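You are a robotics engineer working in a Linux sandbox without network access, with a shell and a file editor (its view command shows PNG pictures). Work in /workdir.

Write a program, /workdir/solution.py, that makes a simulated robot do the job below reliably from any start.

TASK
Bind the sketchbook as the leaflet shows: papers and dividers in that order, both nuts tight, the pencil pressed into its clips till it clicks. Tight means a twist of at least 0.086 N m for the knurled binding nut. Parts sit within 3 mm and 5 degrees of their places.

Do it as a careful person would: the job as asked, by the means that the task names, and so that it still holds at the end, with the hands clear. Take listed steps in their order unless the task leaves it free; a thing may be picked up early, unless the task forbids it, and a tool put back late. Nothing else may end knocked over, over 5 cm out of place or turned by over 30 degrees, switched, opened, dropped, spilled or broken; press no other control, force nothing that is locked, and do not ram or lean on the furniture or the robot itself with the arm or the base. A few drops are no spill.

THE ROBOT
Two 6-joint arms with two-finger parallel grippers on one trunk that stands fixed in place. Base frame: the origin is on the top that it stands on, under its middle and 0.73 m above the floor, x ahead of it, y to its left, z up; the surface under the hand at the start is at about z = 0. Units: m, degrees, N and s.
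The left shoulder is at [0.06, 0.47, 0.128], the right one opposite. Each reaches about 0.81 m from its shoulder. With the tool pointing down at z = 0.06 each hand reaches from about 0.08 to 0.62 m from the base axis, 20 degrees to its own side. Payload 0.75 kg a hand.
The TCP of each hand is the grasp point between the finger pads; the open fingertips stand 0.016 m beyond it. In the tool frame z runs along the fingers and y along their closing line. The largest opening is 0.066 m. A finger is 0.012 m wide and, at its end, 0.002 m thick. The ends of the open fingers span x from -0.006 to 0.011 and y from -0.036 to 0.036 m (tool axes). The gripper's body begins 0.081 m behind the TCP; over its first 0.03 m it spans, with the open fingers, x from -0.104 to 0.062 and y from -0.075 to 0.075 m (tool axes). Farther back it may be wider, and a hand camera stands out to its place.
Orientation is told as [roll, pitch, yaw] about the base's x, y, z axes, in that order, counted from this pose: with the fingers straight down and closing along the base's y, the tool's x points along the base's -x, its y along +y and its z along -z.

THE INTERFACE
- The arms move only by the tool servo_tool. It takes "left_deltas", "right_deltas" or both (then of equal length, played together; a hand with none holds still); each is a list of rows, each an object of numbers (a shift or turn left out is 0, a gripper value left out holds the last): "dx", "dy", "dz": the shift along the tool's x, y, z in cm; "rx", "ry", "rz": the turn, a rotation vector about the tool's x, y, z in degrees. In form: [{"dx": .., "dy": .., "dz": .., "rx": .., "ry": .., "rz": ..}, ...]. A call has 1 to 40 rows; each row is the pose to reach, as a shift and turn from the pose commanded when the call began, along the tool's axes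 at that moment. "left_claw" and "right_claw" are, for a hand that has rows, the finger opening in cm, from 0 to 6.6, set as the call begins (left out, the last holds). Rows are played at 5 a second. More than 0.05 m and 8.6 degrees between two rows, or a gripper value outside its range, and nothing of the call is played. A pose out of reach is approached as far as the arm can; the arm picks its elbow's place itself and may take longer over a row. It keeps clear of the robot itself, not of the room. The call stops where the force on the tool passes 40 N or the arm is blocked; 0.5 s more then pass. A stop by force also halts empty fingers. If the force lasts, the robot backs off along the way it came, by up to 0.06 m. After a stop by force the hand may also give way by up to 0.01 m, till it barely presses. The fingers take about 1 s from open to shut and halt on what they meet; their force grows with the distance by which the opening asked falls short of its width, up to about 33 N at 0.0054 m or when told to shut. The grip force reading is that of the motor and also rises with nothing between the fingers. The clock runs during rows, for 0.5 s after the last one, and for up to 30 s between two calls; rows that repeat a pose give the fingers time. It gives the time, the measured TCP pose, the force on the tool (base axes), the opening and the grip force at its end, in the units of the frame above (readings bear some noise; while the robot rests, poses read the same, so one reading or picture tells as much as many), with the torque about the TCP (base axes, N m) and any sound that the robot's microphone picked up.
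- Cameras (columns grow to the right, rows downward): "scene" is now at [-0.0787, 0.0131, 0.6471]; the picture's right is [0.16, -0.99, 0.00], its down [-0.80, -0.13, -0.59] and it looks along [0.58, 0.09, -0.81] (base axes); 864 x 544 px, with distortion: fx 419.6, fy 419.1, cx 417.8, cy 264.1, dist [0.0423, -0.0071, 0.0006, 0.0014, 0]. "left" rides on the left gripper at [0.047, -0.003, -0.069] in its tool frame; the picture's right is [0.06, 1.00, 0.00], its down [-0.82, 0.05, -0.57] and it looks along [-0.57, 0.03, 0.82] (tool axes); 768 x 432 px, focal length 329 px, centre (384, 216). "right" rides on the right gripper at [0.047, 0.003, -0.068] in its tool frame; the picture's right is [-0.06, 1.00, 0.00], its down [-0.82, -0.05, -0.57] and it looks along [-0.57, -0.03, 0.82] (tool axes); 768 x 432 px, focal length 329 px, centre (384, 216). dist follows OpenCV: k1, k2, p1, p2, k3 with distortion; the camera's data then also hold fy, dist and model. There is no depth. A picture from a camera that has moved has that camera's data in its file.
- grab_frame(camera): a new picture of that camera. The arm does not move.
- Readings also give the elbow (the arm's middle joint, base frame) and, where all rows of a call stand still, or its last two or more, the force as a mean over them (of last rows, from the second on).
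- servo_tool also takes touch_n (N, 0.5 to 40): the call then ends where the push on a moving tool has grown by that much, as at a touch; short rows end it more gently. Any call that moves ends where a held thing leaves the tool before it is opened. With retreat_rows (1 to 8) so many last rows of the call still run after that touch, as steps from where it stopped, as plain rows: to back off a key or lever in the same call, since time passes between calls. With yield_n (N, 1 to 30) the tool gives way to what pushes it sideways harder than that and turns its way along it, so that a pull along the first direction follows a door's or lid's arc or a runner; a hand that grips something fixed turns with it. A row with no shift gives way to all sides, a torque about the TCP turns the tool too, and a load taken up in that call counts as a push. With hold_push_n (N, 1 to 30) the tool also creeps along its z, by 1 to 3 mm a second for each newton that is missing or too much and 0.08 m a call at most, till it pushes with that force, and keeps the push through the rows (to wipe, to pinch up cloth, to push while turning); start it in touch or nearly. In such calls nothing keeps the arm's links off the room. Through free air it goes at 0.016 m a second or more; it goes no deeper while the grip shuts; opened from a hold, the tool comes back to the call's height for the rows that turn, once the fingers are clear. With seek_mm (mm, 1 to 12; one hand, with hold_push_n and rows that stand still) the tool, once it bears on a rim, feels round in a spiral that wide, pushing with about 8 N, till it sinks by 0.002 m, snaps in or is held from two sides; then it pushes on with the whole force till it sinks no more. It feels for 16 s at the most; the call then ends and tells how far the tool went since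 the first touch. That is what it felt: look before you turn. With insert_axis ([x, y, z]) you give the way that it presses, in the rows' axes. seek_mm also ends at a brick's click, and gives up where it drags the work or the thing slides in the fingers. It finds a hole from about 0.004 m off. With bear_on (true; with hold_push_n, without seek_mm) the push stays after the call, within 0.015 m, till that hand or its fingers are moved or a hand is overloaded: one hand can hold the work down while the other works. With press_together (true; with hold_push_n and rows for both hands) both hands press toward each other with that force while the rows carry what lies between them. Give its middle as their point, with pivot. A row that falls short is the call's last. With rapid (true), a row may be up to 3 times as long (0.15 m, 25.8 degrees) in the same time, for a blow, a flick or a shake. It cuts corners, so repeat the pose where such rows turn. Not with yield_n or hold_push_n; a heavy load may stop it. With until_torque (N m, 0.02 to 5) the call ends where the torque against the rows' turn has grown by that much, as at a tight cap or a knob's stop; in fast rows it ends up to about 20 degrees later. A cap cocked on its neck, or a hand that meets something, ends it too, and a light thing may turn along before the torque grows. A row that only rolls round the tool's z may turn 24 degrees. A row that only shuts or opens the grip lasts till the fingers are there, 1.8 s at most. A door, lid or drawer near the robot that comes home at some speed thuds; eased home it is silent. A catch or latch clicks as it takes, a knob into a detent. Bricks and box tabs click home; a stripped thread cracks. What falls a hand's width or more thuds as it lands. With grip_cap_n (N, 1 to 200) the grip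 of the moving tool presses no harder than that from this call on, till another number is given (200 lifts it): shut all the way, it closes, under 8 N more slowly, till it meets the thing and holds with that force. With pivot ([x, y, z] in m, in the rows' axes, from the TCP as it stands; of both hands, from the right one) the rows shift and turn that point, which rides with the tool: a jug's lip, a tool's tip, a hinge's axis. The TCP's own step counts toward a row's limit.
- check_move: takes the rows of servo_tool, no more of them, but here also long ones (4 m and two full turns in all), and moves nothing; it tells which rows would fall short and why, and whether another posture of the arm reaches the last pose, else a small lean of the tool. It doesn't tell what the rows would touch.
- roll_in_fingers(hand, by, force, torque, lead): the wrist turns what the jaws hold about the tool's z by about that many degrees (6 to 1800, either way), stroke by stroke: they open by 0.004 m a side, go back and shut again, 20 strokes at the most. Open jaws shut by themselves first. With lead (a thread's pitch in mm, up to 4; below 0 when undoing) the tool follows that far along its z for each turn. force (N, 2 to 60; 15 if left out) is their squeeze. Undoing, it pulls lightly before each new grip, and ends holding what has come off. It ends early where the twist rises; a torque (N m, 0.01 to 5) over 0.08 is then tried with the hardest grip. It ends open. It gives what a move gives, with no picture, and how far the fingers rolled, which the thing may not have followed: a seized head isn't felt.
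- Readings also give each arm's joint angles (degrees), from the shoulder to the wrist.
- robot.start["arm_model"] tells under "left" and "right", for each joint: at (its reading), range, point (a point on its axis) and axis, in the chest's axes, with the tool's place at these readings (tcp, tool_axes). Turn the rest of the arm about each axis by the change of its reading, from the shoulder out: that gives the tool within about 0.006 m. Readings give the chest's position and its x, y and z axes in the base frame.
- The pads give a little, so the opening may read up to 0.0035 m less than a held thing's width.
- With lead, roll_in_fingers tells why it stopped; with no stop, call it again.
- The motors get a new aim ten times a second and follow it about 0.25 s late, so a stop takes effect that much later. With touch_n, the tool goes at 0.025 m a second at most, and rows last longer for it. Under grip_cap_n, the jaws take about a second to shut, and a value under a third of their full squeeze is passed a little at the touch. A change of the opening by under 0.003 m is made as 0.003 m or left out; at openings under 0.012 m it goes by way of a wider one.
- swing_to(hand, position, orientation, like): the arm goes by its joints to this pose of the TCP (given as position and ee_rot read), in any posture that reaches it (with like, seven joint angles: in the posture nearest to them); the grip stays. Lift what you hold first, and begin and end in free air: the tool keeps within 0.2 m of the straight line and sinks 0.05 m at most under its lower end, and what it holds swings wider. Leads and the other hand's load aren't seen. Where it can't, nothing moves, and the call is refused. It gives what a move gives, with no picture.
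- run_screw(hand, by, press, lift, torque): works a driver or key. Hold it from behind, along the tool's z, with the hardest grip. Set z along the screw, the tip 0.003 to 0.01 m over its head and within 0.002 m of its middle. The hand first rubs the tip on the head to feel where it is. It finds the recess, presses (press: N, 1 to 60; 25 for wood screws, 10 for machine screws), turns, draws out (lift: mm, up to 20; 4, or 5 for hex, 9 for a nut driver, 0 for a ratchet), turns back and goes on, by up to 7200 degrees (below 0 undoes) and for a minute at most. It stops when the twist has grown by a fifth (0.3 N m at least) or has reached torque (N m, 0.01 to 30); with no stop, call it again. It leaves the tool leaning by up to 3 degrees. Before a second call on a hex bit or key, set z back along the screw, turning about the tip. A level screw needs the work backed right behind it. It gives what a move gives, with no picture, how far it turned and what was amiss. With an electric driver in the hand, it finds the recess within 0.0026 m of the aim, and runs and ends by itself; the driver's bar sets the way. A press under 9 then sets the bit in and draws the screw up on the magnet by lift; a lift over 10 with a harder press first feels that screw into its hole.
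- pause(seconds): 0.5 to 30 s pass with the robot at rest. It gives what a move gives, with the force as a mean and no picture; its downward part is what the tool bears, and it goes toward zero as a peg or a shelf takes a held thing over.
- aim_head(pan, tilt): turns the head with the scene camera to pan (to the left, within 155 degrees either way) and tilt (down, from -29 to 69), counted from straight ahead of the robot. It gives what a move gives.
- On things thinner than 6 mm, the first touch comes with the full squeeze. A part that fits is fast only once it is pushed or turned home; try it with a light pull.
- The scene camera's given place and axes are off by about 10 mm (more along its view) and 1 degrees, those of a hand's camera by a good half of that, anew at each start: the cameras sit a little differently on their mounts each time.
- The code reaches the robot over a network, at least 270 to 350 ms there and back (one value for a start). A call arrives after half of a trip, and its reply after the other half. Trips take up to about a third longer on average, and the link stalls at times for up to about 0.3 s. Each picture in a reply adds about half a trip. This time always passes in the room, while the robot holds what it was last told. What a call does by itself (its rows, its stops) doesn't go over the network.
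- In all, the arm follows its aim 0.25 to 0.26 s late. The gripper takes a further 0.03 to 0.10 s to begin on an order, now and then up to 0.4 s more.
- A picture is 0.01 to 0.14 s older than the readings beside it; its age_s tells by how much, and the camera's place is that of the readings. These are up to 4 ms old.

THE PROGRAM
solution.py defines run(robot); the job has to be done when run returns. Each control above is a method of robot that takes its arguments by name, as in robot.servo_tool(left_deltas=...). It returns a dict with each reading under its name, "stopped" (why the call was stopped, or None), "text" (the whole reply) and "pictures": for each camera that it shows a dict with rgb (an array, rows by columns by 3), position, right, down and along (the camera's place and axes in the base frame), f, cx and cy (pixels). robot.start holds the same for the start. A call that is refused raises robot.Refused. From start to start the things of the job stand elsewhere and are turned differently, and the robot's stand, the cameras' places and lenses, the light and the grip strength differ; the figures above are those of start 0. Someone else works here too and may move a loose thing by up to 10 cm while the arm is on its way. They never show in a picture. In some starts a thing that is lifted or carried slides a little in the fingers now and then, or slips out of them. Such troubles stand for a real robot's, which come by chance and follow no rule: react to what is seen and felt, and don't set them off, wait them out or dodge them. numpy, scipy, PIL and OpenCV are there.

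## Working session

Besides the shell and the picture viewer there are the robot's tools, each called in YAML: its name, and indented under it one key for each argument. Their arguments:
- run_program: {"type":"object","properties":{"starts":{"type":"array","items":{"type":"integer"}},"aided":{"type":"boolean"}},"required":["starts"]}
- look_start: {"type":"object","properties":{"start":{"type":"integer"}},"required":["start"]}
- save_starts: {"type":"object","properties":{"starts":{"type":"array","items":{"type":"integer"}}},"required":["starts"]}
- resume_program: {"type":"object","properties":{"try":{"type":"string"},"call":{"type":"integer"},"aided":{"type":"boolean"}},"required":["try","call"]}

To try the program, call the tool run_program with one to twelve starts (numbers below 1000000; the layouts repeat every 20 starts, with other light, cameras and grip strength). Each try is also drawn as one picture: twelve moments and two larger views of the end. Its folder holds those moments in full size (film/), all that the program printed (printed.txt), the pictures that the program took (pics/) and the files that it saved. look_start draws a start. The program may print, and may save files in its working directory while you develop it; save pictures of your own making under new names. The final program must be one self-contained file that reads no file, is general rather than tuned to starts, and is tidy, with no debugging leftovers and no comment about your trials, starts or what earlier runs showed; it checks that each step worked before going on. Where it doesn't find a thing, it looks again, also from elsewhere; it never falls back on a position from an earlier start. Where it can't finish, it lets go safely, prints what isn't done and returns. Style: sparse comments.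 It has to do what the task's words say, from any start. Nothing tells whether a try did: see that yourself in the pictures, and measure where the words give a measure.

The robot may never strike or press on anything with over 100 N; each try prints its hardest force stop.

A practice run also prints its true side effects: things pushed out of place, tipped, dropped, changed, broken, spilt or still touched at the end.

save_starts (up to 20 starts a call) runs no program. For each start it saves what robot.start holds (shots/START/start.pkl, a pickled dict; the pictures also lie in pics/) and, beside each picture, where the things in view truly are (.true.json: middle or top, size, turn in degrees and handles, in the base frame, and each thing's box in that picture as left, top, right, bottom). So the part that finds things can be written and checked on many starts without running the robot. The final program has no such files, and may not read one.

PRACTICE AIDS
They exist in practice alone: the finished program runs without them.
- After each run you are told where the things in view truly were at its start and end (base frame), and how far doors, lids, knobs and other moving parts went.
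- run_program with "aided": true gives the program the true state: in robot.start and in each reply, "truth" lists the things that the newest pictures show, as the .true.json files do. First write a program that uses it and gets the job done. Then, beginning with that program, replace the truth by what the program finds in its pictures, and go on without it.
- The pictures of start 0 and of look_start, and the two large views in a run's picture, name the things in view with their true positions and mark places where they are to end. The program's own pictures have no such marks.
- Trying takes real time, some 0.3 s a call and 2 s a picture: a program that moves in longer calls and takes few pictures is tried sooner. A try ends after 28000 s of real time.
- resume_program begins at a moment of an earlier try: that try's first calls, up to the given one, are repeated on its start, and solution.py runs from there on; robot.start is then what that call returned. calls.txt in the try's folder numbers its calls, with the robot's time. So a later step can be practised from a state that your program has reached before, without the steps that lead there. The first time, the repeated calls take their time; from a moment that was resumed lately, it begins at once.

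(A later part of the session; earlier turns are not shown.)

View /workdir/v/a.png

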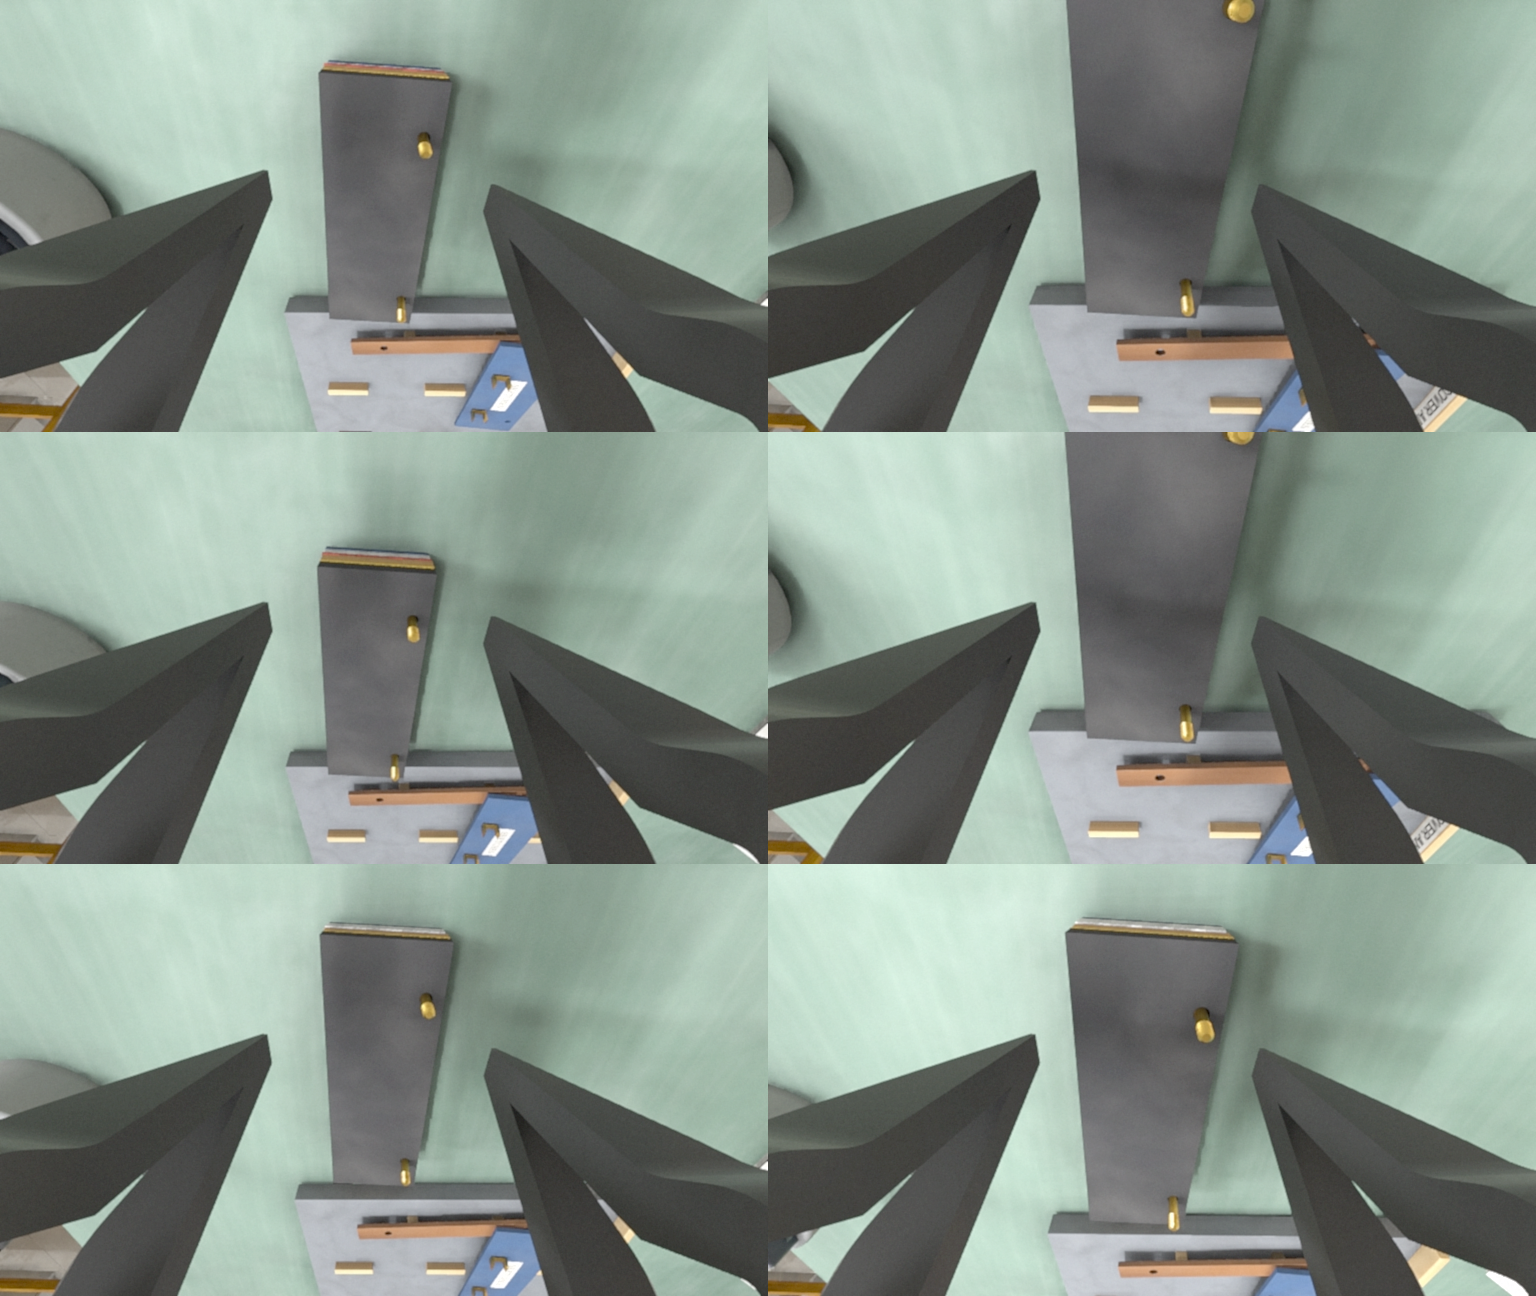

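```bash
cd /workdir && cat src/b_view.py && cat src/z_main.py && cat runs/051_start77/pics/280_left.json && ls runs/051_start77/pics | grep png | tr '\n' ' '
```

```text
# Colours are log(R/G), log(B/G) and log brightness, with the table top as the reference.
TABLE = np.array([-0.19, -0.11, 0.0])
HUES = {'blue': (-0.28, 0.35), 'brown': (0.26, -0.46), 'orange': (0.46, -0.70), 'red': (0.93, -0.10),
        'yellow': (0.17, -1.10), 'walnut': (0.36, -0.28), 'brass': (0.14, -0.85), 'table': (-0.19, -0.11)}
GAMMA = 2.2


def sample(img, uv):
    shape = uv.shape[:-1]
    uv = uv.astype(np.float32).reshape(shape[0], -1, 2)
    out = cv2.remap(img, uv, None, cv2.INTER_LINEAR, borderMode=cv2.BORDER_REPLICATE)
    return out.reshape(shape + img.shape[2:])


def step(x, width):
    return 0.5 + 0.5 * np.tanh(x / width)


def given_pose(pic):
    return frame(pic['position'], Rotation.from_matrix(np.c_[pic['right'], pic['down'], pic['along']]).as_matrix())


class View:
    """A picture with the camera's pose and a mask of the pixels that nothing of the robot hides."""

    def __init__(self, pic, pose):
        self.rgb = pic['rgb'].astype(np.float32)
        self.pose = pose
        self.focal = np.array([pic['f'], pic.get('fy', pic['f'])])
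        self.centre = np.array([pic['cx'], pic['cy']]) - 0.5
        self.dist = np.array(pic.get('dist', np.zeros(5)), float)
        self.free = np.zeros(self.rgb.shape[:2], np.float32)
        self.free[3:-3, 3:-3] = 1
        log = np.log(cv2.GaussianBlur(self.rgb, (0, 0), 1.0) + 6)
        tone = np.dstack([log[..., 0] - log[..., 1], log[..., 2] - log[..., 1], log.mean(2)])
        few = tone[::3, ::3].reshape(-1, 3)
        green = few[(few[:, 0] < -0.09) & (few[:, 1] < -0.02) & (few[:, 1] > -0.3) & (few[:, 2] > 3.9)]
        table = np.median(green, 0) if len(green) > 300 else TABLE + [0, 0, 4.8]
        self.tone = (tone - table + TABLE).astype(np.float32)
        self.maps = {}

    @property
    def eye(self):
        return self.pose[:3, 3]

    def pixel(self, pts):
        c = (np.asarray(pts, float) - self.eye) @ self.pose[:3, :3]
        xy = np.clip(c[..., :2] / np.maximum(c[..., 2:], 1e-3), -2.5, 2.5)
        if self.dist.any():
            k1, k2, p1, p2, k3 = self.dist
            x, y = xy[..., 0], xy[..., 1]
            r2 = x * x + y * y
            near = np.minimum(r2, 2.5)
            k = 1 + near * (k1 + near * (k2 + near * k3))
            xy = np.stack([x * k + 2 * p1 * x * y + p2 * (r2 + 2 * x * x),
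                           y * k + p1 * (r2 + 2 * y * y) + 2 * p2 * x * y], -1)
        return xy * self.focal + self.centre

    def hide(self, pts, margin=3, flat=False):
        """Masks the convex hull of these points, or of these pixels if flat."""
        uv = pts if flat else self.pixel(pts)
        hull = cv2.convexHull(np.round(uv).astype(np.int32))
        cv2.fillConvexPoly(self.free, hull, 0)
        cv2.polylines(self.free, [hull], True, 0, 2 * margin + 1)

    def shows(self, pts):
        return sample(self.free, self.pixel(pts)) > 0.99

    def likeness(self, colour):
        if colour not in self.maps:
            a, b, light = self.tone.transpose(2, 0, 1)
            if colour in HUES:
                size = np.hypot(*HUES[colour])
                ca, cb = np.array(HUES[colour]) / size
                along, across = (a * ca + b * cb) / size, np.abs(a * cb - b * ca)
                glare = step(cv2.blur(self.rgb.max(2), (3, 3)) - 244, 4)
                like = (step(along * (1 + glare) - 0.55, 0.12) * step(1.8 - along, 0.2)
                        * step(0.06 + 0.11 * size - across, 0.035))
            else:
                like = step(0.11 - np.hypot(a, b - 0.01), 0.03)
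                if colour == 'white':
                    like = like * step(light - 0.2, 0.1)
                elif colour == 'black':
                    like = like * step(-0.62 - light, 0.12)
            self.maps[colour] = like.astype(np.float32)
        return self.maps[colour]

    def grain(self):
        """The direction of edges, as cosine and sine of twice its angle, and their strength from 0 to 1."""
        if 'grain' not in self.maps:
            log = np.log(cv2.GaussianBlur(self.rgb, (0, 0), 0.8) + 12)
            log = 2 * log - log.mean(2, keepdims=True)
            gx, gy = (cv2.Sobel(log, -1, *order, scale=1 / 8) for order in ((1, 0), (0, 1)))
            grain = np.dstack([(gx * gx - gy * gy).sum(2), 2 * (gx * gy).sum(2), (gx * gx + gy * gy).sum(2)])
            grain = cv2.GaussianBlur(grain, (0, 0), 0.8)
            grain /= grain[..., 2:] + 4 * np.median(grain[self.free > 0, 2]) + 3e-4
            self.maps['grain'] = grain * self.free[..., None]
        return self.maps['grain']

    def ground(self, uv, z):
        """Where the ray through a pixel of an undistorted picture meets the level plane at z."""
        ray = self.pose[:3, :3] @ np.r_[(uv - self.centre) / self.focal, 1]
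        return self.eye + ray * (z - self.eye[2]) / min(ray[2], -1e-3)

    def plan(self, img, middle, half, res):
        """The picture laid out on the level plane through middle: rows along y, columns along x."""
        xs, ys = (np.arange(-round(h / res), round(h / res) + 1) * res for h in half)
        grid = np.stack(np.broadcast_arrays(xs[None], ys[:, None], 0.0), -1) + middle
        uv = self.pixel(grid)
        return sample(img, uv), (sample(self.free, uv) > 0.99).astype(np.float32), grid

    def edges(self, img, uv, normal, reach, falling):
        """Offsets and strengths of the three clearest edges along each normal."""
        s = np.arange(-reach - 2.5, reach + 2.6, 0.5)
        at = uv[:, None] + s[None, :, None] * normal[:, None]
        side = (normal[:, ::-1] * [1, -1])[:, None]
        profile = sum(sample(img, at + t * side) for t in (-1.5, 0, 1.5)) / 3
        if not falling:
            level = profile.mean(axis=(1, 2), keepdims=True) + 8
            profile = (profile / level) ** GAMMA * level / GAMMA
        slope = gaussian_filter1d(profile, 1.7, axis=1, order=1, mode='nearest') * 2
        slope = np.maximum(-slope, 0) if falling else np.linalg.norm(slope.reshape(*at.shape[:2], -1), axis=2)
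        a, b, c = slope[:, 3:-5], slope[:, 4:-4], slope[:, 5:-3]
        peaks = np.where((b > a) & (b >= c) & (sample(self.free, at)[:, 4:-4] > 0.99), b, 0)
        offsets = s[4:-4] + 0.25 * (a - c) / np.minimum(a - 2 * b + c, -1e-9)
        best = np.argsort(-peaks, axis=1)[:, :3]
        return np.take_along_axis(offsets, best, 1), np.take_along_axis(peaks, best, 1)


def line(a, b, out, gauge=3 * MM):
    """Rows of point, tangent and outward direction along a straight edge."""
    a, b = np.array(a, float), np.array(b, float)
    n = max(2, int(norm(b - a) / gauge))
    t = (np.arange(n)[:, None] + 0.5) / n
    return np.hstack([a + t * (b - a), np.tile(np.r_[unit(b - a), out], (n, 1))])


def ring(centre, radius, n, start=0.0, sweep=2 * np.pi):
    t = start + (np.arange(n) + 0.5) / max(n, 1) * sweep
    out = np.c_[np.cos(t), np.sin(t), np.zeros(n)]
    return np.hstack([centre + radius * out, np.cross(EZ, out), out])


def rod(a, b, radius, eye, gauge=2 * MM):
    a, b = np.array(a, float), np.array(b, float)
    side = unit(np.cross(b - a, eye - a))
    return np.vstack([line(a + s * radius * side, b + s * radius * side, s * side, gauge) for s in (1, -1)])


def lathe(centre, profile, eye, gauge):
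    """The outline, seen from above, of an upright turned body; profile lists radius and height from the bottom up."""
    eye = eye - centre
    far, azimuth = max(norm(eye[:2]), 1e-6), np.arctan2(eye[1], eye[0])
    walls = list(zip(profile, profile[1:]))
    limits = [np.arccos(np.clip((r - (r - r1) / (z1 - z) * (eye[2] - z)) / far, -1, 1)) for (r, z), (r1, z1) in walls]
    rows = []
    for side in (1, -1):
        for ((r, z), (r1, z1)), limit in zip(walls, limits):
            out = np.array([np.cos(azimuth + side * limit), np.sin(azimuth + side * limit), 0])
            if 0 < limit < np.pi:
                rows.append(line(centre + r * out + EZ * z, centre + r1 * out + EZ * z1, out, gauge))
        for (r, z), a, b in zip(profile, [0] + limits, limits + [np.pi]):
            rows.append(ring(centre + EZ * z, r, max(0, round((b - a) * r / gauge * 2)), azimuth + side * a, side * (b - a)))
    return np.vstack(rows)


def prism(corners, low, high, eye, rims=True):
    """The outline of an upright prism, with the top rims of the walls that face the eye."""
    edges = []
    for a, b in zip(corners, np.roll(corners, -1, axis=0)):
        out = unit(np.array([b[1] - a[1], a[0] - b[0], 0]))
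        facing = out[:2] @ (eye[:2] - a)
        wall = facing * (high - low) / max(norm(eye - [*(a + b) / 2, high]) ** 2, 1e-9)
        edges.append(line([*a, low if facing > 0 else high], [*b, low if facing > 0 else high], out))
        if rims and wall > 0.012:
            edges.append(line([*a, high], [*b, high], out))
    return np.vstack(edges)


class Fit:
    def __init__(self, pose, info, hits, seen):
        self.pose, self.info, self.hits, self.seen = pose, info, hits, seen
        self.share = hits / max(seen, 1)


def fit(view, shape, pose, spread, reaches, colour=None, prior=None):
    """Moves a thing's pose till its edges lie on those of the picture or of a colour's region.

    spread gives the standard deviations of the prior pose: three shifts and three turns in base axes.
    """
    prior = pose if prior is None else prior
    stiff = np.diag(1 / np.asarray(spread, float) ** 2)
    img, faint = (view.likeness(colour), 0.04) if colour else (view.rgb, 1.5)
    info, hits, seen = np.zeros((6, 6)), 0, 0
    for reach in reaches:
        rows = shape(apply(inv(pose), view.eye))
        rows = rows[view.shows(apply(pose, rows[:, :3]))] if len(rows) else rows
        if len(rows) < 4:
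            return Fit(pose, info, 0, 0)
        pts = apply(pose, rows[:, :3])
        uv = view.pixel(pts)
        normal = unit(view.pixel(pts + 1e-4 * rows[:, 3:6] @ pose[:3, :3].T) - uv)[:, ::-1] * [1, -1]
        outward = view.pixel(pts + 1e-4 * rows[:, 6:9] @ pose[:3, :3].T) - uv
        normal *= np.where((normal * outward).sum(1) < 0, -1, 1)[:, None]
        offsets, strength = view.edges(img, uv, normal, reach, colour is not None)
        clear = strength > np.maximum(faint, 0.2 * strength[:, :1])
        for scale in np.array([0.6, 0.4, 0.25, 0.2]) * reach:
            pts = apply(pose, rows[:, :3])
            now = view.pixel(pts)
            miss = offsets - ((now - uv) * normal).sum(1)[:, None]
            pick = np.argmax(np.where(clear, np.sqrt(strength) / (1 + (miss / scale) ** 2), -1), 1)[:, None]
            miss, found, power = (np.take_along_axis(x, pick, 1)[:, 0] for x in (miss, clear, strength))
            J = np.stack([((view.pixel(pts + 1e-5 * e) - now) * normal).sum(1) / 1e-5 for e in np.eye(3)], 1)
            J = np.hstack([J, np.cross(pts - pose[:3, 3], J)])
            w = found * np.minimum(1, power / (3 * faint)) / (1 + (miss / scale) ** 2) ** 2 / max(0.7, reach / 4) ** 2
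            info = J.T @ (J * w[:, None])
            pose = nudged(pose, np.linalg.solve(info + stiff, J.T @ (w * miss) + stiff @ gap(pose, prior)))
        hits, seen = int((found & (np.abs(miss) < max(0.9, reach / 4))).sum()), len(rows)
    return Fit(pose, info, hits, seen)


def alignment(view, rows, pose, shifts=np.zeros((1, 1, 3))):
    """How well the picture's edges run along these rows, from -1 to 1, for each shift of them."""
    uv, ahead = (view.pixel(apply(pose, rows[:, :3] + shifts + d * rows[:, 3:6])) for d in (0, MM))
    angle, grain = 2 * np.arctan2(*(ahead - uv).transpose(2, 0, 1)[::-1]), sample(view.grain(), uv)
    scores = -(grain[..., 0] * np.cos(angle) + grain[..., 1] * np.sin(angle)).sum(1)
    return scores / np.maximum(sample(view.free, uv).sum(1), 0.4 * len(rows))


def slide(view, shape, pose, reach):
    """For a long thing whose sides fit: the score and pose, either way round, at which its other edges fit best."""
    best, shifts = (-1.0, pose), EX * np.arange(-reach, reach, 0.6 * MM)[:, None, None]
    for handicap, T in ((0, pose), (0.05, turned(pose))):
        rows = shape(apply(inv(T), view.eye))
        scores = alignment(view, rows[np.abs(rows[:, 3]) < 0.99], T, shifts) - handicap
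        if scores.max() > best[0]:
            best = (float(scores.max()), T @ frame(shifts[np.argmax(scores), 0]))
    return best


def spread(across, height, tilt, yaw):
    return np.array([across * MM, across * MM, height * MM, tilt * DEG, tilt * DEG, yaw * DEG])


def find_bar(view, colour, size, middle, half, yaws, res=1.5 * MM, allowed=None):
    """Best match of a coloured rectangle on a level plane: its score from 0 to 1 and its pose."""
    length, width = size
    pad = length / 2 + 10 * MM
    like, free, grid = view.plan(view.likeness(colour), middle, np.add(half, pad), res)
    n = int(pad / res)
    y, x = np.mgrid[-n:n + 1, -n:n + 1] * res
    best = (0.0, flat(middle, yaws[0]))
    for yaw in yaws:
        u, v = x * np.cos(yaw) + y * np.sin(yaw), y * np.cos(yaw) - x * np.sin(yaw)
        beyond = np.maximum(np.abs(u) - length / 2, np.abs(v) - width / 2)
        score = 1
        for band, value in (((beyond < 0) & (beyond > -9 * MM), like), ((beyond > MM) & (beyond < 8 * MM), 1 - like)):
            band = (band / band.sum()).astype(np.float32)
            shown = cv2.matchTemplate(free, band, cv2.TM_CCORR)
            score = score * cv2.matchTemplate(value * free, band, cv2.TM_CCORR) / np.maximum(shown, 0.45)
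        places = grid[n:-n, n:-n]
        if allowed:
            score = score * allowed(places)
        k = np.unravel_index(np.argmax(score), score.shape)
        if score[k] > best[0]:
            best = (float(score[k]), flat(places[k], yaw))
    return best



def steps(bench):
    leaves = [Leaf('white block', 'white', 8 * MM, 20), Leaf('red divider', 'red', 2 * MM, 8, tab=True),
              Leaf('brown block', 'brown', 8 * MM, 20), Leaf('yellow divider', 'yellow', 2 * MM, 8, tab=True),
              Leaf('black block', 'black', 8 * MM, 20), Leaf('front cover', 'blue', 4 * MM, 20),
              Leaf('spine strip', 'walnut', 4 * MM, 20, 16 * MM)]
    nuts = [(side, NutFitting(bench, post), Screwing(bench, post)) for post, side in enumerate(('left', 'right'))]
    return ([('laying out the back cover', lambda again: bench.set_up())]
            + [(f'stacking the {leaf.name}', Stacking(bench, leaf)) for leaf in leaves]
            + [(f'fitting the {side} nut', fitting) for side, fitting, _ in nuts]
            + [(f'running the {side} nut down', screwing.run_down) for side, _, screwing in nuts]
            + [(f'tightening the {side} nut', screwing.tighten) for side, _, screwing in nuts]
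            # Each nut squeezes the stack and so slackens the other.
            + [(f'retightening the {side} nut', screwing.tighten) for side, _, screwing in nuts]
            + [('clipping the pencil in', Clipping(bench))])


def work(bench, todo):
    """Does the steps in order, each in up to five attempts; gives those that are left undone."""
    for k, (name, step) in enumerate(todo):
        for attempt in range(5):
            try:
                step(attempt > 0)
                mark(bench, name)  #D
                break
            except (Trouble, bench.robot.Refused, np.linalg.LinAlgError, cv2.error) as trouble:
                print(f'{name}: {trouble}')
                bench.let_go()
        else:
            return todo[k:]
    return []


def run(robot):
    bench = Bench(robot)
    bench.wake()
    undone = work(bench, steps(bench))
    for arm in bench.arms:
        with suppress(Trouble, robot.Refused):
            bench.park(arm)
    print('not done: ' + ', '.join(name for name, _ in undone) if undone else 'the sketchbook is bound')
{"position": [0.2207, 0.1571, 0.1767], "right": [0.9976, 0.0687, -0.0087], "down": [0.0603, -0.8004, 0.5963], "along": [0.0341, -0.5954, -0.8027], "f": 329.1, "cx": 384.0, "cy": 216.0, "age_s": 0.039}000_left.png 000_right.png 000_scene.png 002_left.png 004_right.png 009_scene.png 012_left.png 014_left.png 016_left.png 033_right.png 037_right.png 041_right.png 045_right.png 050_left.png 052_left.png 055_left.png 057_left.png 063_scene.png 066_left.png 068_left.png 080_left.png 087_left.png 101_left.png 105_right.png 107_right.png 122_right.png 128_right.png 130_right.png 140_right.png 144_left.png 146_left.png 156_left.png 167_left.png 170_left.png 180_left.png 183_right.png 185_right.png 196_right.png 204_right.png 213_right.png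 216_left.png 218_left.png 229_left.png 237_left.png 239_left.png 248_left.png 251_right.png 253_right.png 273_right.png 277_scene.png 280_left.png 282_left.png 298_left.png 302_scene.png 304_right.png 306_right.png 325_right.png 329_scene.png 332_left.png 334_left.png 344_right.png 348_scene.png 351_left.png 353_left.png 363_right.png 367_scene.png 370_left.png 372_left.png 
```

```bash
cd /workdir && cat src/g_nuts.py; grep -n "" runs/051_start90/calls.txt | wc -l; ls runs/051_start90/pics | grep png | tr '\n' ' '
```

```text
TURNING_PLACE = np.array([0.12, 0.2, 0])
TIPS = np.array([[10, 0, 17], [-4, 0, 16]]) * MM
NUT_OPENING, WIDE_OPENING = 33 * MM, 42 * MM
LABEL = box(66 * MM, 20 * MM, 35 * MM, 37 * MM) + EY * 3 * MM
# Where a hand looks for nuts: the side, y and a row of x.
LANES = [(0, 0.2, (0.14, 0.25, 0.36, 0.45)), (0, 0.03, (0.14, 0.25, 0.36)), (0, 0.37, (0.25, 0.36, 0.45)),
         (1, -0.2, (0.14, 0.25, 0.36, 0.45))]


class NutFitting:
    """Finds a nut, stands it upright if need be, and slides it over the plain end of a post."""

    def __init__(self, bench, post):
        self.bench, self.book, self.post = bench, bench.book, post
        self.arm, self.held, self.tried = None, None, False

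    def __call__(self, again):
        if again:
            self.bench.square_book(self.bench.left)
            if self.tried and self.sits():
                return
        nut, views = self.search()
        for _ in range(6):
            yaw, lean = self.choose_grip(nut, views)
            sure = self.take(nut, yaw, lean) > 0.36 or self.in_turning_place(nut)
            if sure and lean == 0 and tilt_of(nut) < 10 * DEG:
                self.slide_on()
                return check(self.sits(), 'the nut does not sit on its post')
            nut, views = self.inspect(self.turn(lean, wrap(self.tilt_in(nut, yaw))))
            check(nut is not None, 'the nut rolled away')
        raise Trouble('the nut does not stand upright')

    def look(self):
        """A picture without the posts and the label's letters, which look too much like nuts."""
        view = self.arm.look()
        sizes = [(11, 11, 36, 52) if self.tried and k == self.post else (24, 24, 36, 58) for k in (0, 1)]
        for part in [LABEL] + [post + box(*size) * MM for post, size in zip(POSTS, sizes)]:
            if np.all(apply(inv(view.pose) @ self.book.pose, part)[:, 2] > 0.02):
                view.hide(apply(self.book.pose, part))
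        return view

    def search(self):
        bench, refuted = self.bench, []

        def allowed(p):
            return 0.04 < p[0] < bench.leaflet + 0.06 and abs(p[1]) < 0.55
        for side, y, xs in LANES:
            arm, sightings = bench.arms[side], []
            self.arm = arm
            for x in xs:
                bench.travel(arm, hand_down([x, y, 0.18], 0))
                view = self.look()
                sightings += [(score - 0.15 * self.book.covers(T[:3, 3], 15 * MM), T)
                              for score, T in find_nuts(view, allowed)]
                keep('scan', view)  #D
            log('sightings', *[fmt(s) + fmt(T[:3, 3] * 1e3) for s, T in sorted(sightings, key=lambda m: -m[0])[:8]])  #D
            fresh = 0
            for score, pose in sorted(sightings, key=lambda match: -match[0]):
                if score > 0.18 and fresh < 5 and all(norm((pose[:3, 3] - p)[:2]) > 15 * MM for p in refuted):
                    nut, views = self.inspect(pose[:3, 3])
                    if nut is not None:
                        return nut, views
                    fresh, refuted = fresh + 1, refuted + [pose[:3, 3]]
        raise Trouble('no nut is in sight')

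    def inspect(self, near):
        """Looks closely from several sides; gives the pose of the nut near this point, or None, and the pictures."""
        bench, arm, views, score, nut = self.bench, self.arm, [], 0, None
        floors = (0, BOARD) + (self.book.height - 4 * MM, self.book.height) * bool(self.book.covers(near, 10 * MM))
        for yaw in np.array([-90, 0, -180, 90]) * arm.sign * DEG:
            goal = hand_down([*near[:2], CRUISE], yaw)
            if bench.fits(arm, goal, max(bench.leaflet - 10 * MM, near[0] + 10 * MM)):
                bench.travel(arm, goal)
                views.append(self.look())
                score, nut = match_nut(views, near, 22 * MM if len(views) == 1 else 14 * MM, floors=floors)
                log('  inspect', score, nut[:3, 3] * 1e3, tilt_of(nut) / DEG, np.arctan2(nut[1, 2], nut[0, 2]) / DEG)  #D
                keep('inspect', views[-1], T=nut, shape='nut_edges')  #D
                near = nut[:3, 3]
                if score < 0.15 or (len(views) > 1 and not 0.22 < score < 0.45):
                    break
        on_post = np.linalg.norm((apply(self.book.pose, POSTS) - near)[:, :2], axis=1).min() < 5 * MM
        if on_post or score < 0.33 + 0.12 * self.book.covers(near, 5 * MM):
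            return None, views
        return nut if 10 * DEG < tilt_of(nut) < 170 * DEG else right_way_up(views, nut), views

    @staticmethod
    def tilt_in(nut, yaw):
        """The nut's tilt, signed as the lean of a hand at this yaw."""
        axis = rot(-EZ * yaw) @ nut[:3, 2]
        return np.arctan2(axis[0] + 1e-6, axis[2])

    @staticmethod
    def grip_pose(nut, yaw, lean):
        tool = backed(hand_down(nut[:3, 3], yaw, lean), TIP - 6 * MM)
        short = lowest(nut, NUT_EDGES[:, :3]) + 0.5 * MM - lowest(tool, TIPS)
        return backed(tool, np.clip(short / np.cos(lean), 0, 2.5 * MM))

    def choose_grip(self, nut, views):
        """The yaw and lean at which the fingers have room and that leave the least to turn."""
        bench, arm, tilt = self.bench, self.arm, tilt_of(nut)
        across = 10 * DEG < tilt < 170 * DEG
        yaws = np.arctan2(nut[1, 2], nut[0, 2]) + np.array([0, np.pi]) if across else np.arange(-180, 180, 15) * DEG
        grips = [(yaw, lean * DEG) for yaw in yaws for lean in (0, -6, 6, -12, 12, -25, 25)]
        if tilt > 170 * DEG and self.in_turning_place(nut):
            grips.append((self.turning_yaw(35 * DEG), 35 * DEG))
        fingers = np.array([[x + 2 * MM + x * up * 45, side * (NUT_OPENING / 2 + y + 0.3 * up * (y > 0)), TIP - up]
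                            for x in (-7 * MM, 0, 7 * MM) for y in (-2 * MM, 5 * MM) for side in (1, -1)
                            for up in np.arange(0, 30, 4) * MM])

        def cost(grip):
            tool = self.grip_pose(nut, *grip)
            leaflet = max(bench.leaflet - 5 * MM, nut[0, 3] + 10 * MM)
            if not all(bench.fits(arm, backed(tool, d), leaflet) for d in (0, 0.03)):
                return np.inf
            left_over = abs(self.tilt_in(nut, grip[0]) - grip[1])
            if tilt > 170 * DEG:
                left_over = -DEG * 90 if grip[1] > 30 * DEG else abs(grip[1])
            return 10 * blocked(views, apply(tool, fingers)).mean() + 2 * left_over + 0.05 * abs(arm.solve(tool)[5])
        costs = [cost(grip) for grip in grips]
        log('  grip', np.array(grips[np.argmin(costs)]) / DEG, min(costs), blocked(views, apply(self.grip_pose(nut, *grips[np.argmin(costs)]), fingers)).mean())  #D
        check(min(costs) < np.inf, 'the nut is out of reach')
        return grips[np.argmin(costs)]

    def take(self, nut, yaw, lean):
        """Picks the nut up; gives how well it matched this pose from close by."""
        arm = self.arm
        self.bench.travel(arm, backed(self.grip_pose(nut, yaw, lean), 0.028))
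        view = arm.look()
        shifts = np.mgrid[-20:21, -20:21, 0:1].T[0] * 0.4 * MM
        scores = nut_scores(view, nut, shifts)
        guess = shifted(nut, shifts[np.unravel_index(np.argmax(scores), scores.shape)])
        found = fit(view, nut_edges, guess, spread(2, 0.5, 0.3, 5), (4, 2.5, 2))
        log('  take', scores.max(), found.share, gap(nut, found.pose) * U6)  #D
        keep('take', view, T=found.pose, shape='nut_edges')  #D
        check(scores.max() > 0.2, 'the nut is not where it was')
        nut = shifted(nut, (found.pose[:3, 3] - nut[:3, 3]) * [1, 1, 0])
        goal = self.grip_pose(nut, yaw, lean)
        arm.grip(NUT_OPENING)
        arm.move(backed(goal, 12 * MM), pace=0.01)
        arm.land(goal, tolerance=0.5 * MM, short=0.5 * MM, above=3 * MM if lean else 6 * MM)
        log('  at', arm.miss(goal) * U6)  #D
        self.held = inv(arm.tool) @ nut
        self.held[1, 3] = 0
        arm.seize(2 * NUT_RADIUS, 200, 'nut')
        arm.move(backed(arm.tool, 0.035), pace=0.012)
        return scores.max()

    def turning_place(self):
        return TURNING_PLACE * [1, self.arm.sign, 1]

    def in_turning_place(self, nut):
        return norm((nut[:3, 3] - self.turning_place())[:2]) < 25 * MM

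    def turning_yaw(self, lean):
        """The yaw at which a hand with this lean has its body over the bare strip of table in front of the robot."""
        yaws = self.arm.sign * np.array([65, 45, 25]) * DEG + np.pi * (lean > 0)
        place = self.turning_place() + EZ * TIP
        return next((yaw for yaw in yaws if self.bench.fits(self.arm, hand_down(place, yaw, lean), np.inf)), yaws[-1])

    def turn(self, lean, tilt):
        """Sets the nut down with the hand leaning the other way, so that it ends nearer to upright; gives the place."""
        arm, place = self.arm, self.turning_place()
        after = np.clip(lean - tilt, -40 * DEG, 35 * DEG)
        if abs(wrap(tilt + after - lean)) > 110 * DEG:
            after = lean
        tool = hand_down([0, 0, 0], self.turning_yaw(after), after)
        low = min(lowest(tool @ self.held, NUT_EDGES[:, :3]), lowest(tool, TIPS))
        goal = shifted(tool, place - (tool @ self.held)[:3, 3] * [1, 1, 0] + EZ * (0.5 * MM - low))
        self.bench.travel(arm, shifted(goal, EZ * 0.02))
        arm.land(goal, tolerance=3 * MM)
        log('  turned', lean / DEG, after / DEG, tilt / DEG, arm.miss(goal) * U6)  #D
        keep('turn', arm.look(), T=arm.tool @ self.held, shape='nut_edges')  #D
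        arm.release(NUT_OPENING - 4 * MM)
        keep('turn', arm.look())  #D
        arm.grip(OPEN)
        arm.move(backed(arm.tool, 0.04), pace=0.012)
        return place + EZ * NUT_FOOT

    def see_held(self):
        arm, view = self.arm, self.arm.look()
        guesses = [arm.tool @ nudged(self.held, np.r_[0, 0, 0, EY * lean * DEG]) for lean in (0, -20, 20)]
        found = fit_nut(view, guesses, spread(2, 0.7, 8, 0.01))
        log('  nut held', found.share, (inv(arm.tool) @ found.pose)[:3, 3] * 1e3, tilt_of(found.pose) / DEG, relief(view, found.pose))  #D
        keep('nut held', view, T=found.pose, shape='lambda e: NUT_FACE')  #D
        check(abs(arm.opening - 2 * NUT_RADIUS) < 3 * MM and found.share > 0.4, 'the nut is not in the fingers')
        check(relief(view, found.pose) < 0.09, 'the nut is upside down')
        view.hide(apply(found.pose, NUT_EDGES[:, :3]))
        self.held = inv(arm.tool) @ found.pose
        return view

    def over(self, z, aside=0.0):
        """The tool's pose that has the nut upright, with its foot this far over the top of the post."""
        book, arm = self.book, self.arm
        hand = hand_down([0, 0, 0], yaw_of(book.pose) + np.pi * (arm.sign < 0))
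        axis = (hand @ self.held)[:3, 2]
        if axis[2] < np.cos(6 * DEG):
            hand = frame([0, 0, 0], rot(np.cross(axis, EZ))) @ hand
        foot = apply(book.pose, POSTS[self.post] + [aside * arm.sign, 0, POST_TOP + z])
        return shifted(hand, foot - apply(hand @ self.held, -EZ * NUT_FOOT))

    def miss(self):
        return apply(inv(self.book.pose) @ self.arm.tool @ self.held, -EZ * NUT_FOOT) - POSTS[self.post] - EZ * POST_TOP

    def slide_on(self):
        """Sets the nut on the post, trying round about if it doesn't sink. Once it has sunk it can't be lifted off."""
        arm, book, source = self.arm, self.book, self.arm.source
        self.bench.travel(arm, self.over(10 * MM, 10 * MM), 0.09)
        for offset in np.array([0 * EX, 0 * EX, -EX, EY, -EY, EX]) * 1.3 * MM:
            arm.move(self.over(8 * MM, (14 if self.tried else 10) * MM), pace=0.01)
            self.bench.see_posts(self.see_held(), [self.post])
            book.pose = book.pose @ frame(offset)
            foot = apply(self.held, -EZ * NUT_FOOT)
            arm.move(self.over(6 * MM), pace=0.01)
            arm.line_up(self.over(0), foot, 0.4 * MM, (2.5 * MM, 8 * MM), 6)
            arm.source, self.tried = None, True
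            arm.sink(apply(self.over(-5.5 * MM), foot)[2], foot)
            log('  sunk', self.miss() * 1e3)  #D
            if self.miss()[2] > -4.5 * MM:
                arm.wiggle()
                log('  wiggled', self.miss() * 1e3)  #D
            if self.miss()[2] < -2.8 * MM:
                break
            arm.move(shifted(arm.tool, EZ * 12 * MM), pace=0.01)
            book.pose = level(book.pose, 0)
        else:
            arm.source = source
            raise Trouble('the nut does not go onto its post')
        arm.release(NUT_OPENING)
        arm.move(raised(arm.tool, 0.1), pace=0.015)
        arm.grip(OPEN)
        book.pose = level(book.pose, 0)

    def sits(self):
        """Looks whether the nut is on its post; if so the book notes it."""
        arm, book = self.arm, self.book
        at = apply(book.pose, POSTS[self.post] + EZ * (POST_TOP + 3 * MM))
        self.bench.travel(arm, hand_down(at + EZ * 0.037, yaw_of(book.pose) + np.pi * (arm.sign < 0)))
        nut = see_nut_on(arm, at, 2)
        sits = nut is not None and norm(nut - at) < 7.5 * MM
        if sits:
            book.nuts[self.post] = at[2]
        return sits


def see_nut_on(arm, near, doubt):
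    """The middle of an upright nut near this point, whose height is known to within doubt millimetres, or None."""
    view = arm.look()
    shifts = np.mgrid[-20:21, -20:21, 0:1].T[0] * 0.45 * MM
    scores = nut_scores(view, frame(near), shifts)
    best = near + shifts[np.unravel_index(np.argmax(scores), scores.shape)]
    guesses = [frame(p + EZ * z * doubt * MM) for p in (best, near) for z in (0, -1, 1)]
    found = fit_nut(view, guesses, spread(3, doubt, 0.5, 0.01))
    log('  nut on', scores.max(), found.share, found.pose[:3, 3] * 1e3)  #D
    keep('nut on', view, T=found.pose, shape='lambda e: NUT_FACE')  #D
    return found.pose[:3, 3] if scores.max() > 0.5 and found.share > 0.62 else None


PITCH = 0.8 * MM
TIGHT = 0.086
# A nut that is set on its post spins freely for more turns than these.
FREE_TURNS = 5.7


class Screwing:
    """Spins a nut down in long strokes, and tightens it while the other hand keeps the book from turning along."""

    def __init__(self, bench, post):
        self.bench, self.book, self.post = bench, bench.book, post
        self.arm, self.holder = bench.arms[post], bench.arms[1 - post]
        self.free, self.sweep = FREE_TURNS * 2 * np.pi, 108 * DEG

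    def grip_pose(self, nut, clear, ahead):
        """The fingertips clear the strip by so much, and the nut lies so far ahead of the wrist's axis."""
        return frame([*nut[:2], self.book.height + clear + TIP], self.arm.tool[:3, :3]) @ frame(-EX * ahead)

    def straddle(self, roll, clear, ahead=0.0):
        """Comes down round the nut with the last joint at this angle."""
        arm, book = self.arm, self.book
        near = apply(book.pose, POSTS[self.post] + EZ * book.nuts[self.post])
        q = arm.solve(hand_down([*near[:2], 0.095], yaw_of(book.pose) + np.pi * (arm.sign < 0)))
        check(q is not None, 'the nut is out of reach')
        above = arm.fk(np.r_[q[:5], roll] + arm.errors[:6])
        if norm(arm.miss(above)[:2]) > 0.08:
            arm.move(shifted(above, EY * arm.sign * 0.08))
        arm.move(above)
        arm.swing(arm.q)
        arm.grip(WIDE_OPENING)
        nut = see_nut_on(arm, near, 0.7)
        check(nut is not None, 'the nut is not on its post')
        arm.land(self.grip_pose(nut, clear, ahead), tolerance=MM)

    def centre(self, clear, ahead=0.0):
        """Looks at the nut between the open fingers and brings the hand back to it; gives its height."""
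        arm = self.arm
        nut = see_nut_on(arm, np.r_[arm.tool[:2, 3], self.book.nuts[self.post]], 1)
        check(nut is not None, 'the nut is not between the fingers')
        goal = self.grip_pose(nut, clear, ahead)
        log('    off', arm.miss(goal)[:3] * 1e3)  #D
        if norm(arm.miss(goal)[:3]) > 1.6 * MM:
            arm.move(goal, pace=0.005)
        return nut[2]

    def turn(self, angle, pace, push=0):
        arm = self.arm
        twist = arm.roll(angle, 0, pace, push)
        log('    spun', twist, (arm.aim - arm.q)[5] * 10, arm.opening * 1e3, arm.reply[arm.side + '_grasp_force'], arm.tool[:3, 3] * 1e3, truth('knurl', 'back'))  #D
        check(abs(arm.opening - 2 * NUT_RADIUS) < 3 * MM, 'the fingers lost the nut')
        return twist

    def run_down(self, again):
        """Bears lightly on the nut, so that the hand follows the thread and the book stays on the table."""
        arm, clear = self.arm, 5.5 * MM
        end = arm.clockwise * (arm.limits[5, 1] - 4 * DEG)
        self.bench.square_book(arm)
        self.bench.park(self.holder)
        self.straddle(arm.q[5], clear)
        while self.free > DEG:
            sweep = min(self.free, 2 * abs(end))
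            arm.roll(end - arm.clockwise * sweep, WIDE_OPENING)
            self.centre(clear)
            self.free -= sweep
            self.book.nuts[self.post] -= PITCH * sweep / (2 * np.pi)
            self.turn(end, 23 * DEG, 11)
            arm.press(0)
        arm.grip(WIDE_OPENING)
        arm.move(raised(arm.tool, 0.1), pace=0.015)
        arm.roll(0, OPEN)

    def hold_book(self):
        """Comes round the far end of the book, leaning away from the other hand."""
        holder = self.holder
        self.bench.square_book(holder, 7 * DEG)
        end = turned(self.book.pose, holder.sign > 0)
        goal = backed(end @ hand_down([70 * MM, 0, 22 * MM], 0, 30 * DEG), TIP)
        holder.move(raised(holder.tool, 0.1), shifted(goal, EZ * 0.07))
        holder.move(shifted(goal, EZ * 0.03), goal, pace=0.012)
        log('  holder', holder.miss(goal) * U6)  #D
        check(norm(holder.miss(goal)[:3]) < 8 * MM, 'the fingers did not pass round the book')

    def tighten(self, again):
        """Turns on till three strokes have taken the twist that counts as tight, beyond what the wrist takes idly."""
        arm, holder, clear, ahead = self.arm, self.holder, 2.5 * MM, 2 * MM
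        away_from_holder, seated, idle, twists = arm.limits[5, 1] - 62 * DEG, self.book.height + NUT_FOOT, [], []
        self.hold_book()
        self.straddle(away_from_holder, clear, ahead)
        while len(twists) < 3:
            check(len(idle) < 12, 'the nut does not come tight')
            start, end = away_from_holder + arm.clockwise * np.array([-0.5, 0.5]) * self.sweep
            idle.append(arm.roll(start, WIDE_OPENING, 15 * DEG))
            if len(idle) == 1:
                holder.grip(0, 20)
                check(abs(holder.opening - WIDTH) < 4 * MM, 'the fingers missed the book')
            down = self.centre(clear, ahead) < seated + 2 * MM
            # Late in a stroke the fingers push the nut sideways, which adds to the reading.
            twist = self.turn(start + arm.clockwise * 19 * DEG, 10 * DEG) - np.mean(idle)
            self.turn(end, 10 * DEG)
            self.sweep = 58 * DEG
            log('    net', twist, idle[-1], down)  #D
            if twist > TIGHT and down:
                twists.append(twist)
        print(f'the {arm.side} nut took a twist of {max(twists):.2f} N m')
        arm.grip(WIDE_OPENING)
        holder.grip(OPEN)
        arm.move(raised(arm.tool, 0.1), pace=0.015)
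        holder.move(backed(holder.tool, 0.06), pace=0.02)
807
000_left.png 000_right.png 000_scene.png 002_left.png 005_right.png 010_scene.png 013_left.png 015_left.png 017_left.png 045_scene.png 048_left.png 050_left.png 052_left.png 068_right.png 072_right.png 076_right.png 079_right.png 083_left.png 086_left.png 088_left.png 091_left.png 096_scene.png 098_left.png 101_left.png 114_left.png 118_left.png 130_left.png 134_right.png 136_right.png 150_right.png 160_right.png 170_right.png 173_left.png 175_left.png 186_left.png 192_left.png 194_left.png 204_left.png 208_right.png 210_right.png 226_right.png 232_right.png 240_right.png 244_left.png 246_left.png 257_left.png 262_left.png 264_left.png 273_left.png 276_right.png 278_right.png 288_right.png 292_right.png 298_right.png 301_right.png 303_right.png 311_right.png 322_right.png 328_right.png 332_left.png 334_left.png 336_left.png 338_left.png 340_left.png 343_left.png 345_left.png 365_left.png 367_left.png 369_left.png 388_left.png 390_left.png 392_left.png 402_left.png 412_left.png 424_left.png 437_left.png 445_left.png 457_left.png 470_left.png 472_left.png 474_left.png 476_left.png 479_left.png 482_left.png 484_left.png 486_left.png 488_left.png 490_left.png 493_left.png 495_left.png 498_left.png 510_left.png 513_left.png 515_left.png 517_left.png 519_left.png 521_left.png 523_left.png 525_left.png 527_left.png 530_left.png 532_left.png 535_left.png 537_left.png 539_left.png 541_left.png 543_left.png 546_left.png 548_left.png 550_left.png 552_left.png 554_left.png 556_left.png 568_left.png 577_left.png 580_left.png 585_left.png 590_left.png 594_left.png 600_left.png 604_left.png 609_left.png 613_left.png 624_right.png 629_right.png 634_right.png 638_right.png 643_right.png 647_right.png 652_right.png 657_right.png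 665_right.png 673_left.png 682_left.png 687_left.png 692_left.png 697_left.png 709_left.png 718_right.png 724_right.png 729_right.png 733_right.png 738_right.png 751_right.png 759_left.png 768_left.png 772_left.png 777_left.png 782_left.png 795_left.png 803_right.png 810_right.png 815_right.png 821_right.png 832_left.png 836_scene.png 838_left.png 840_left.png 849_left.png 851_left.png 861_left.png 871_left.png 
```

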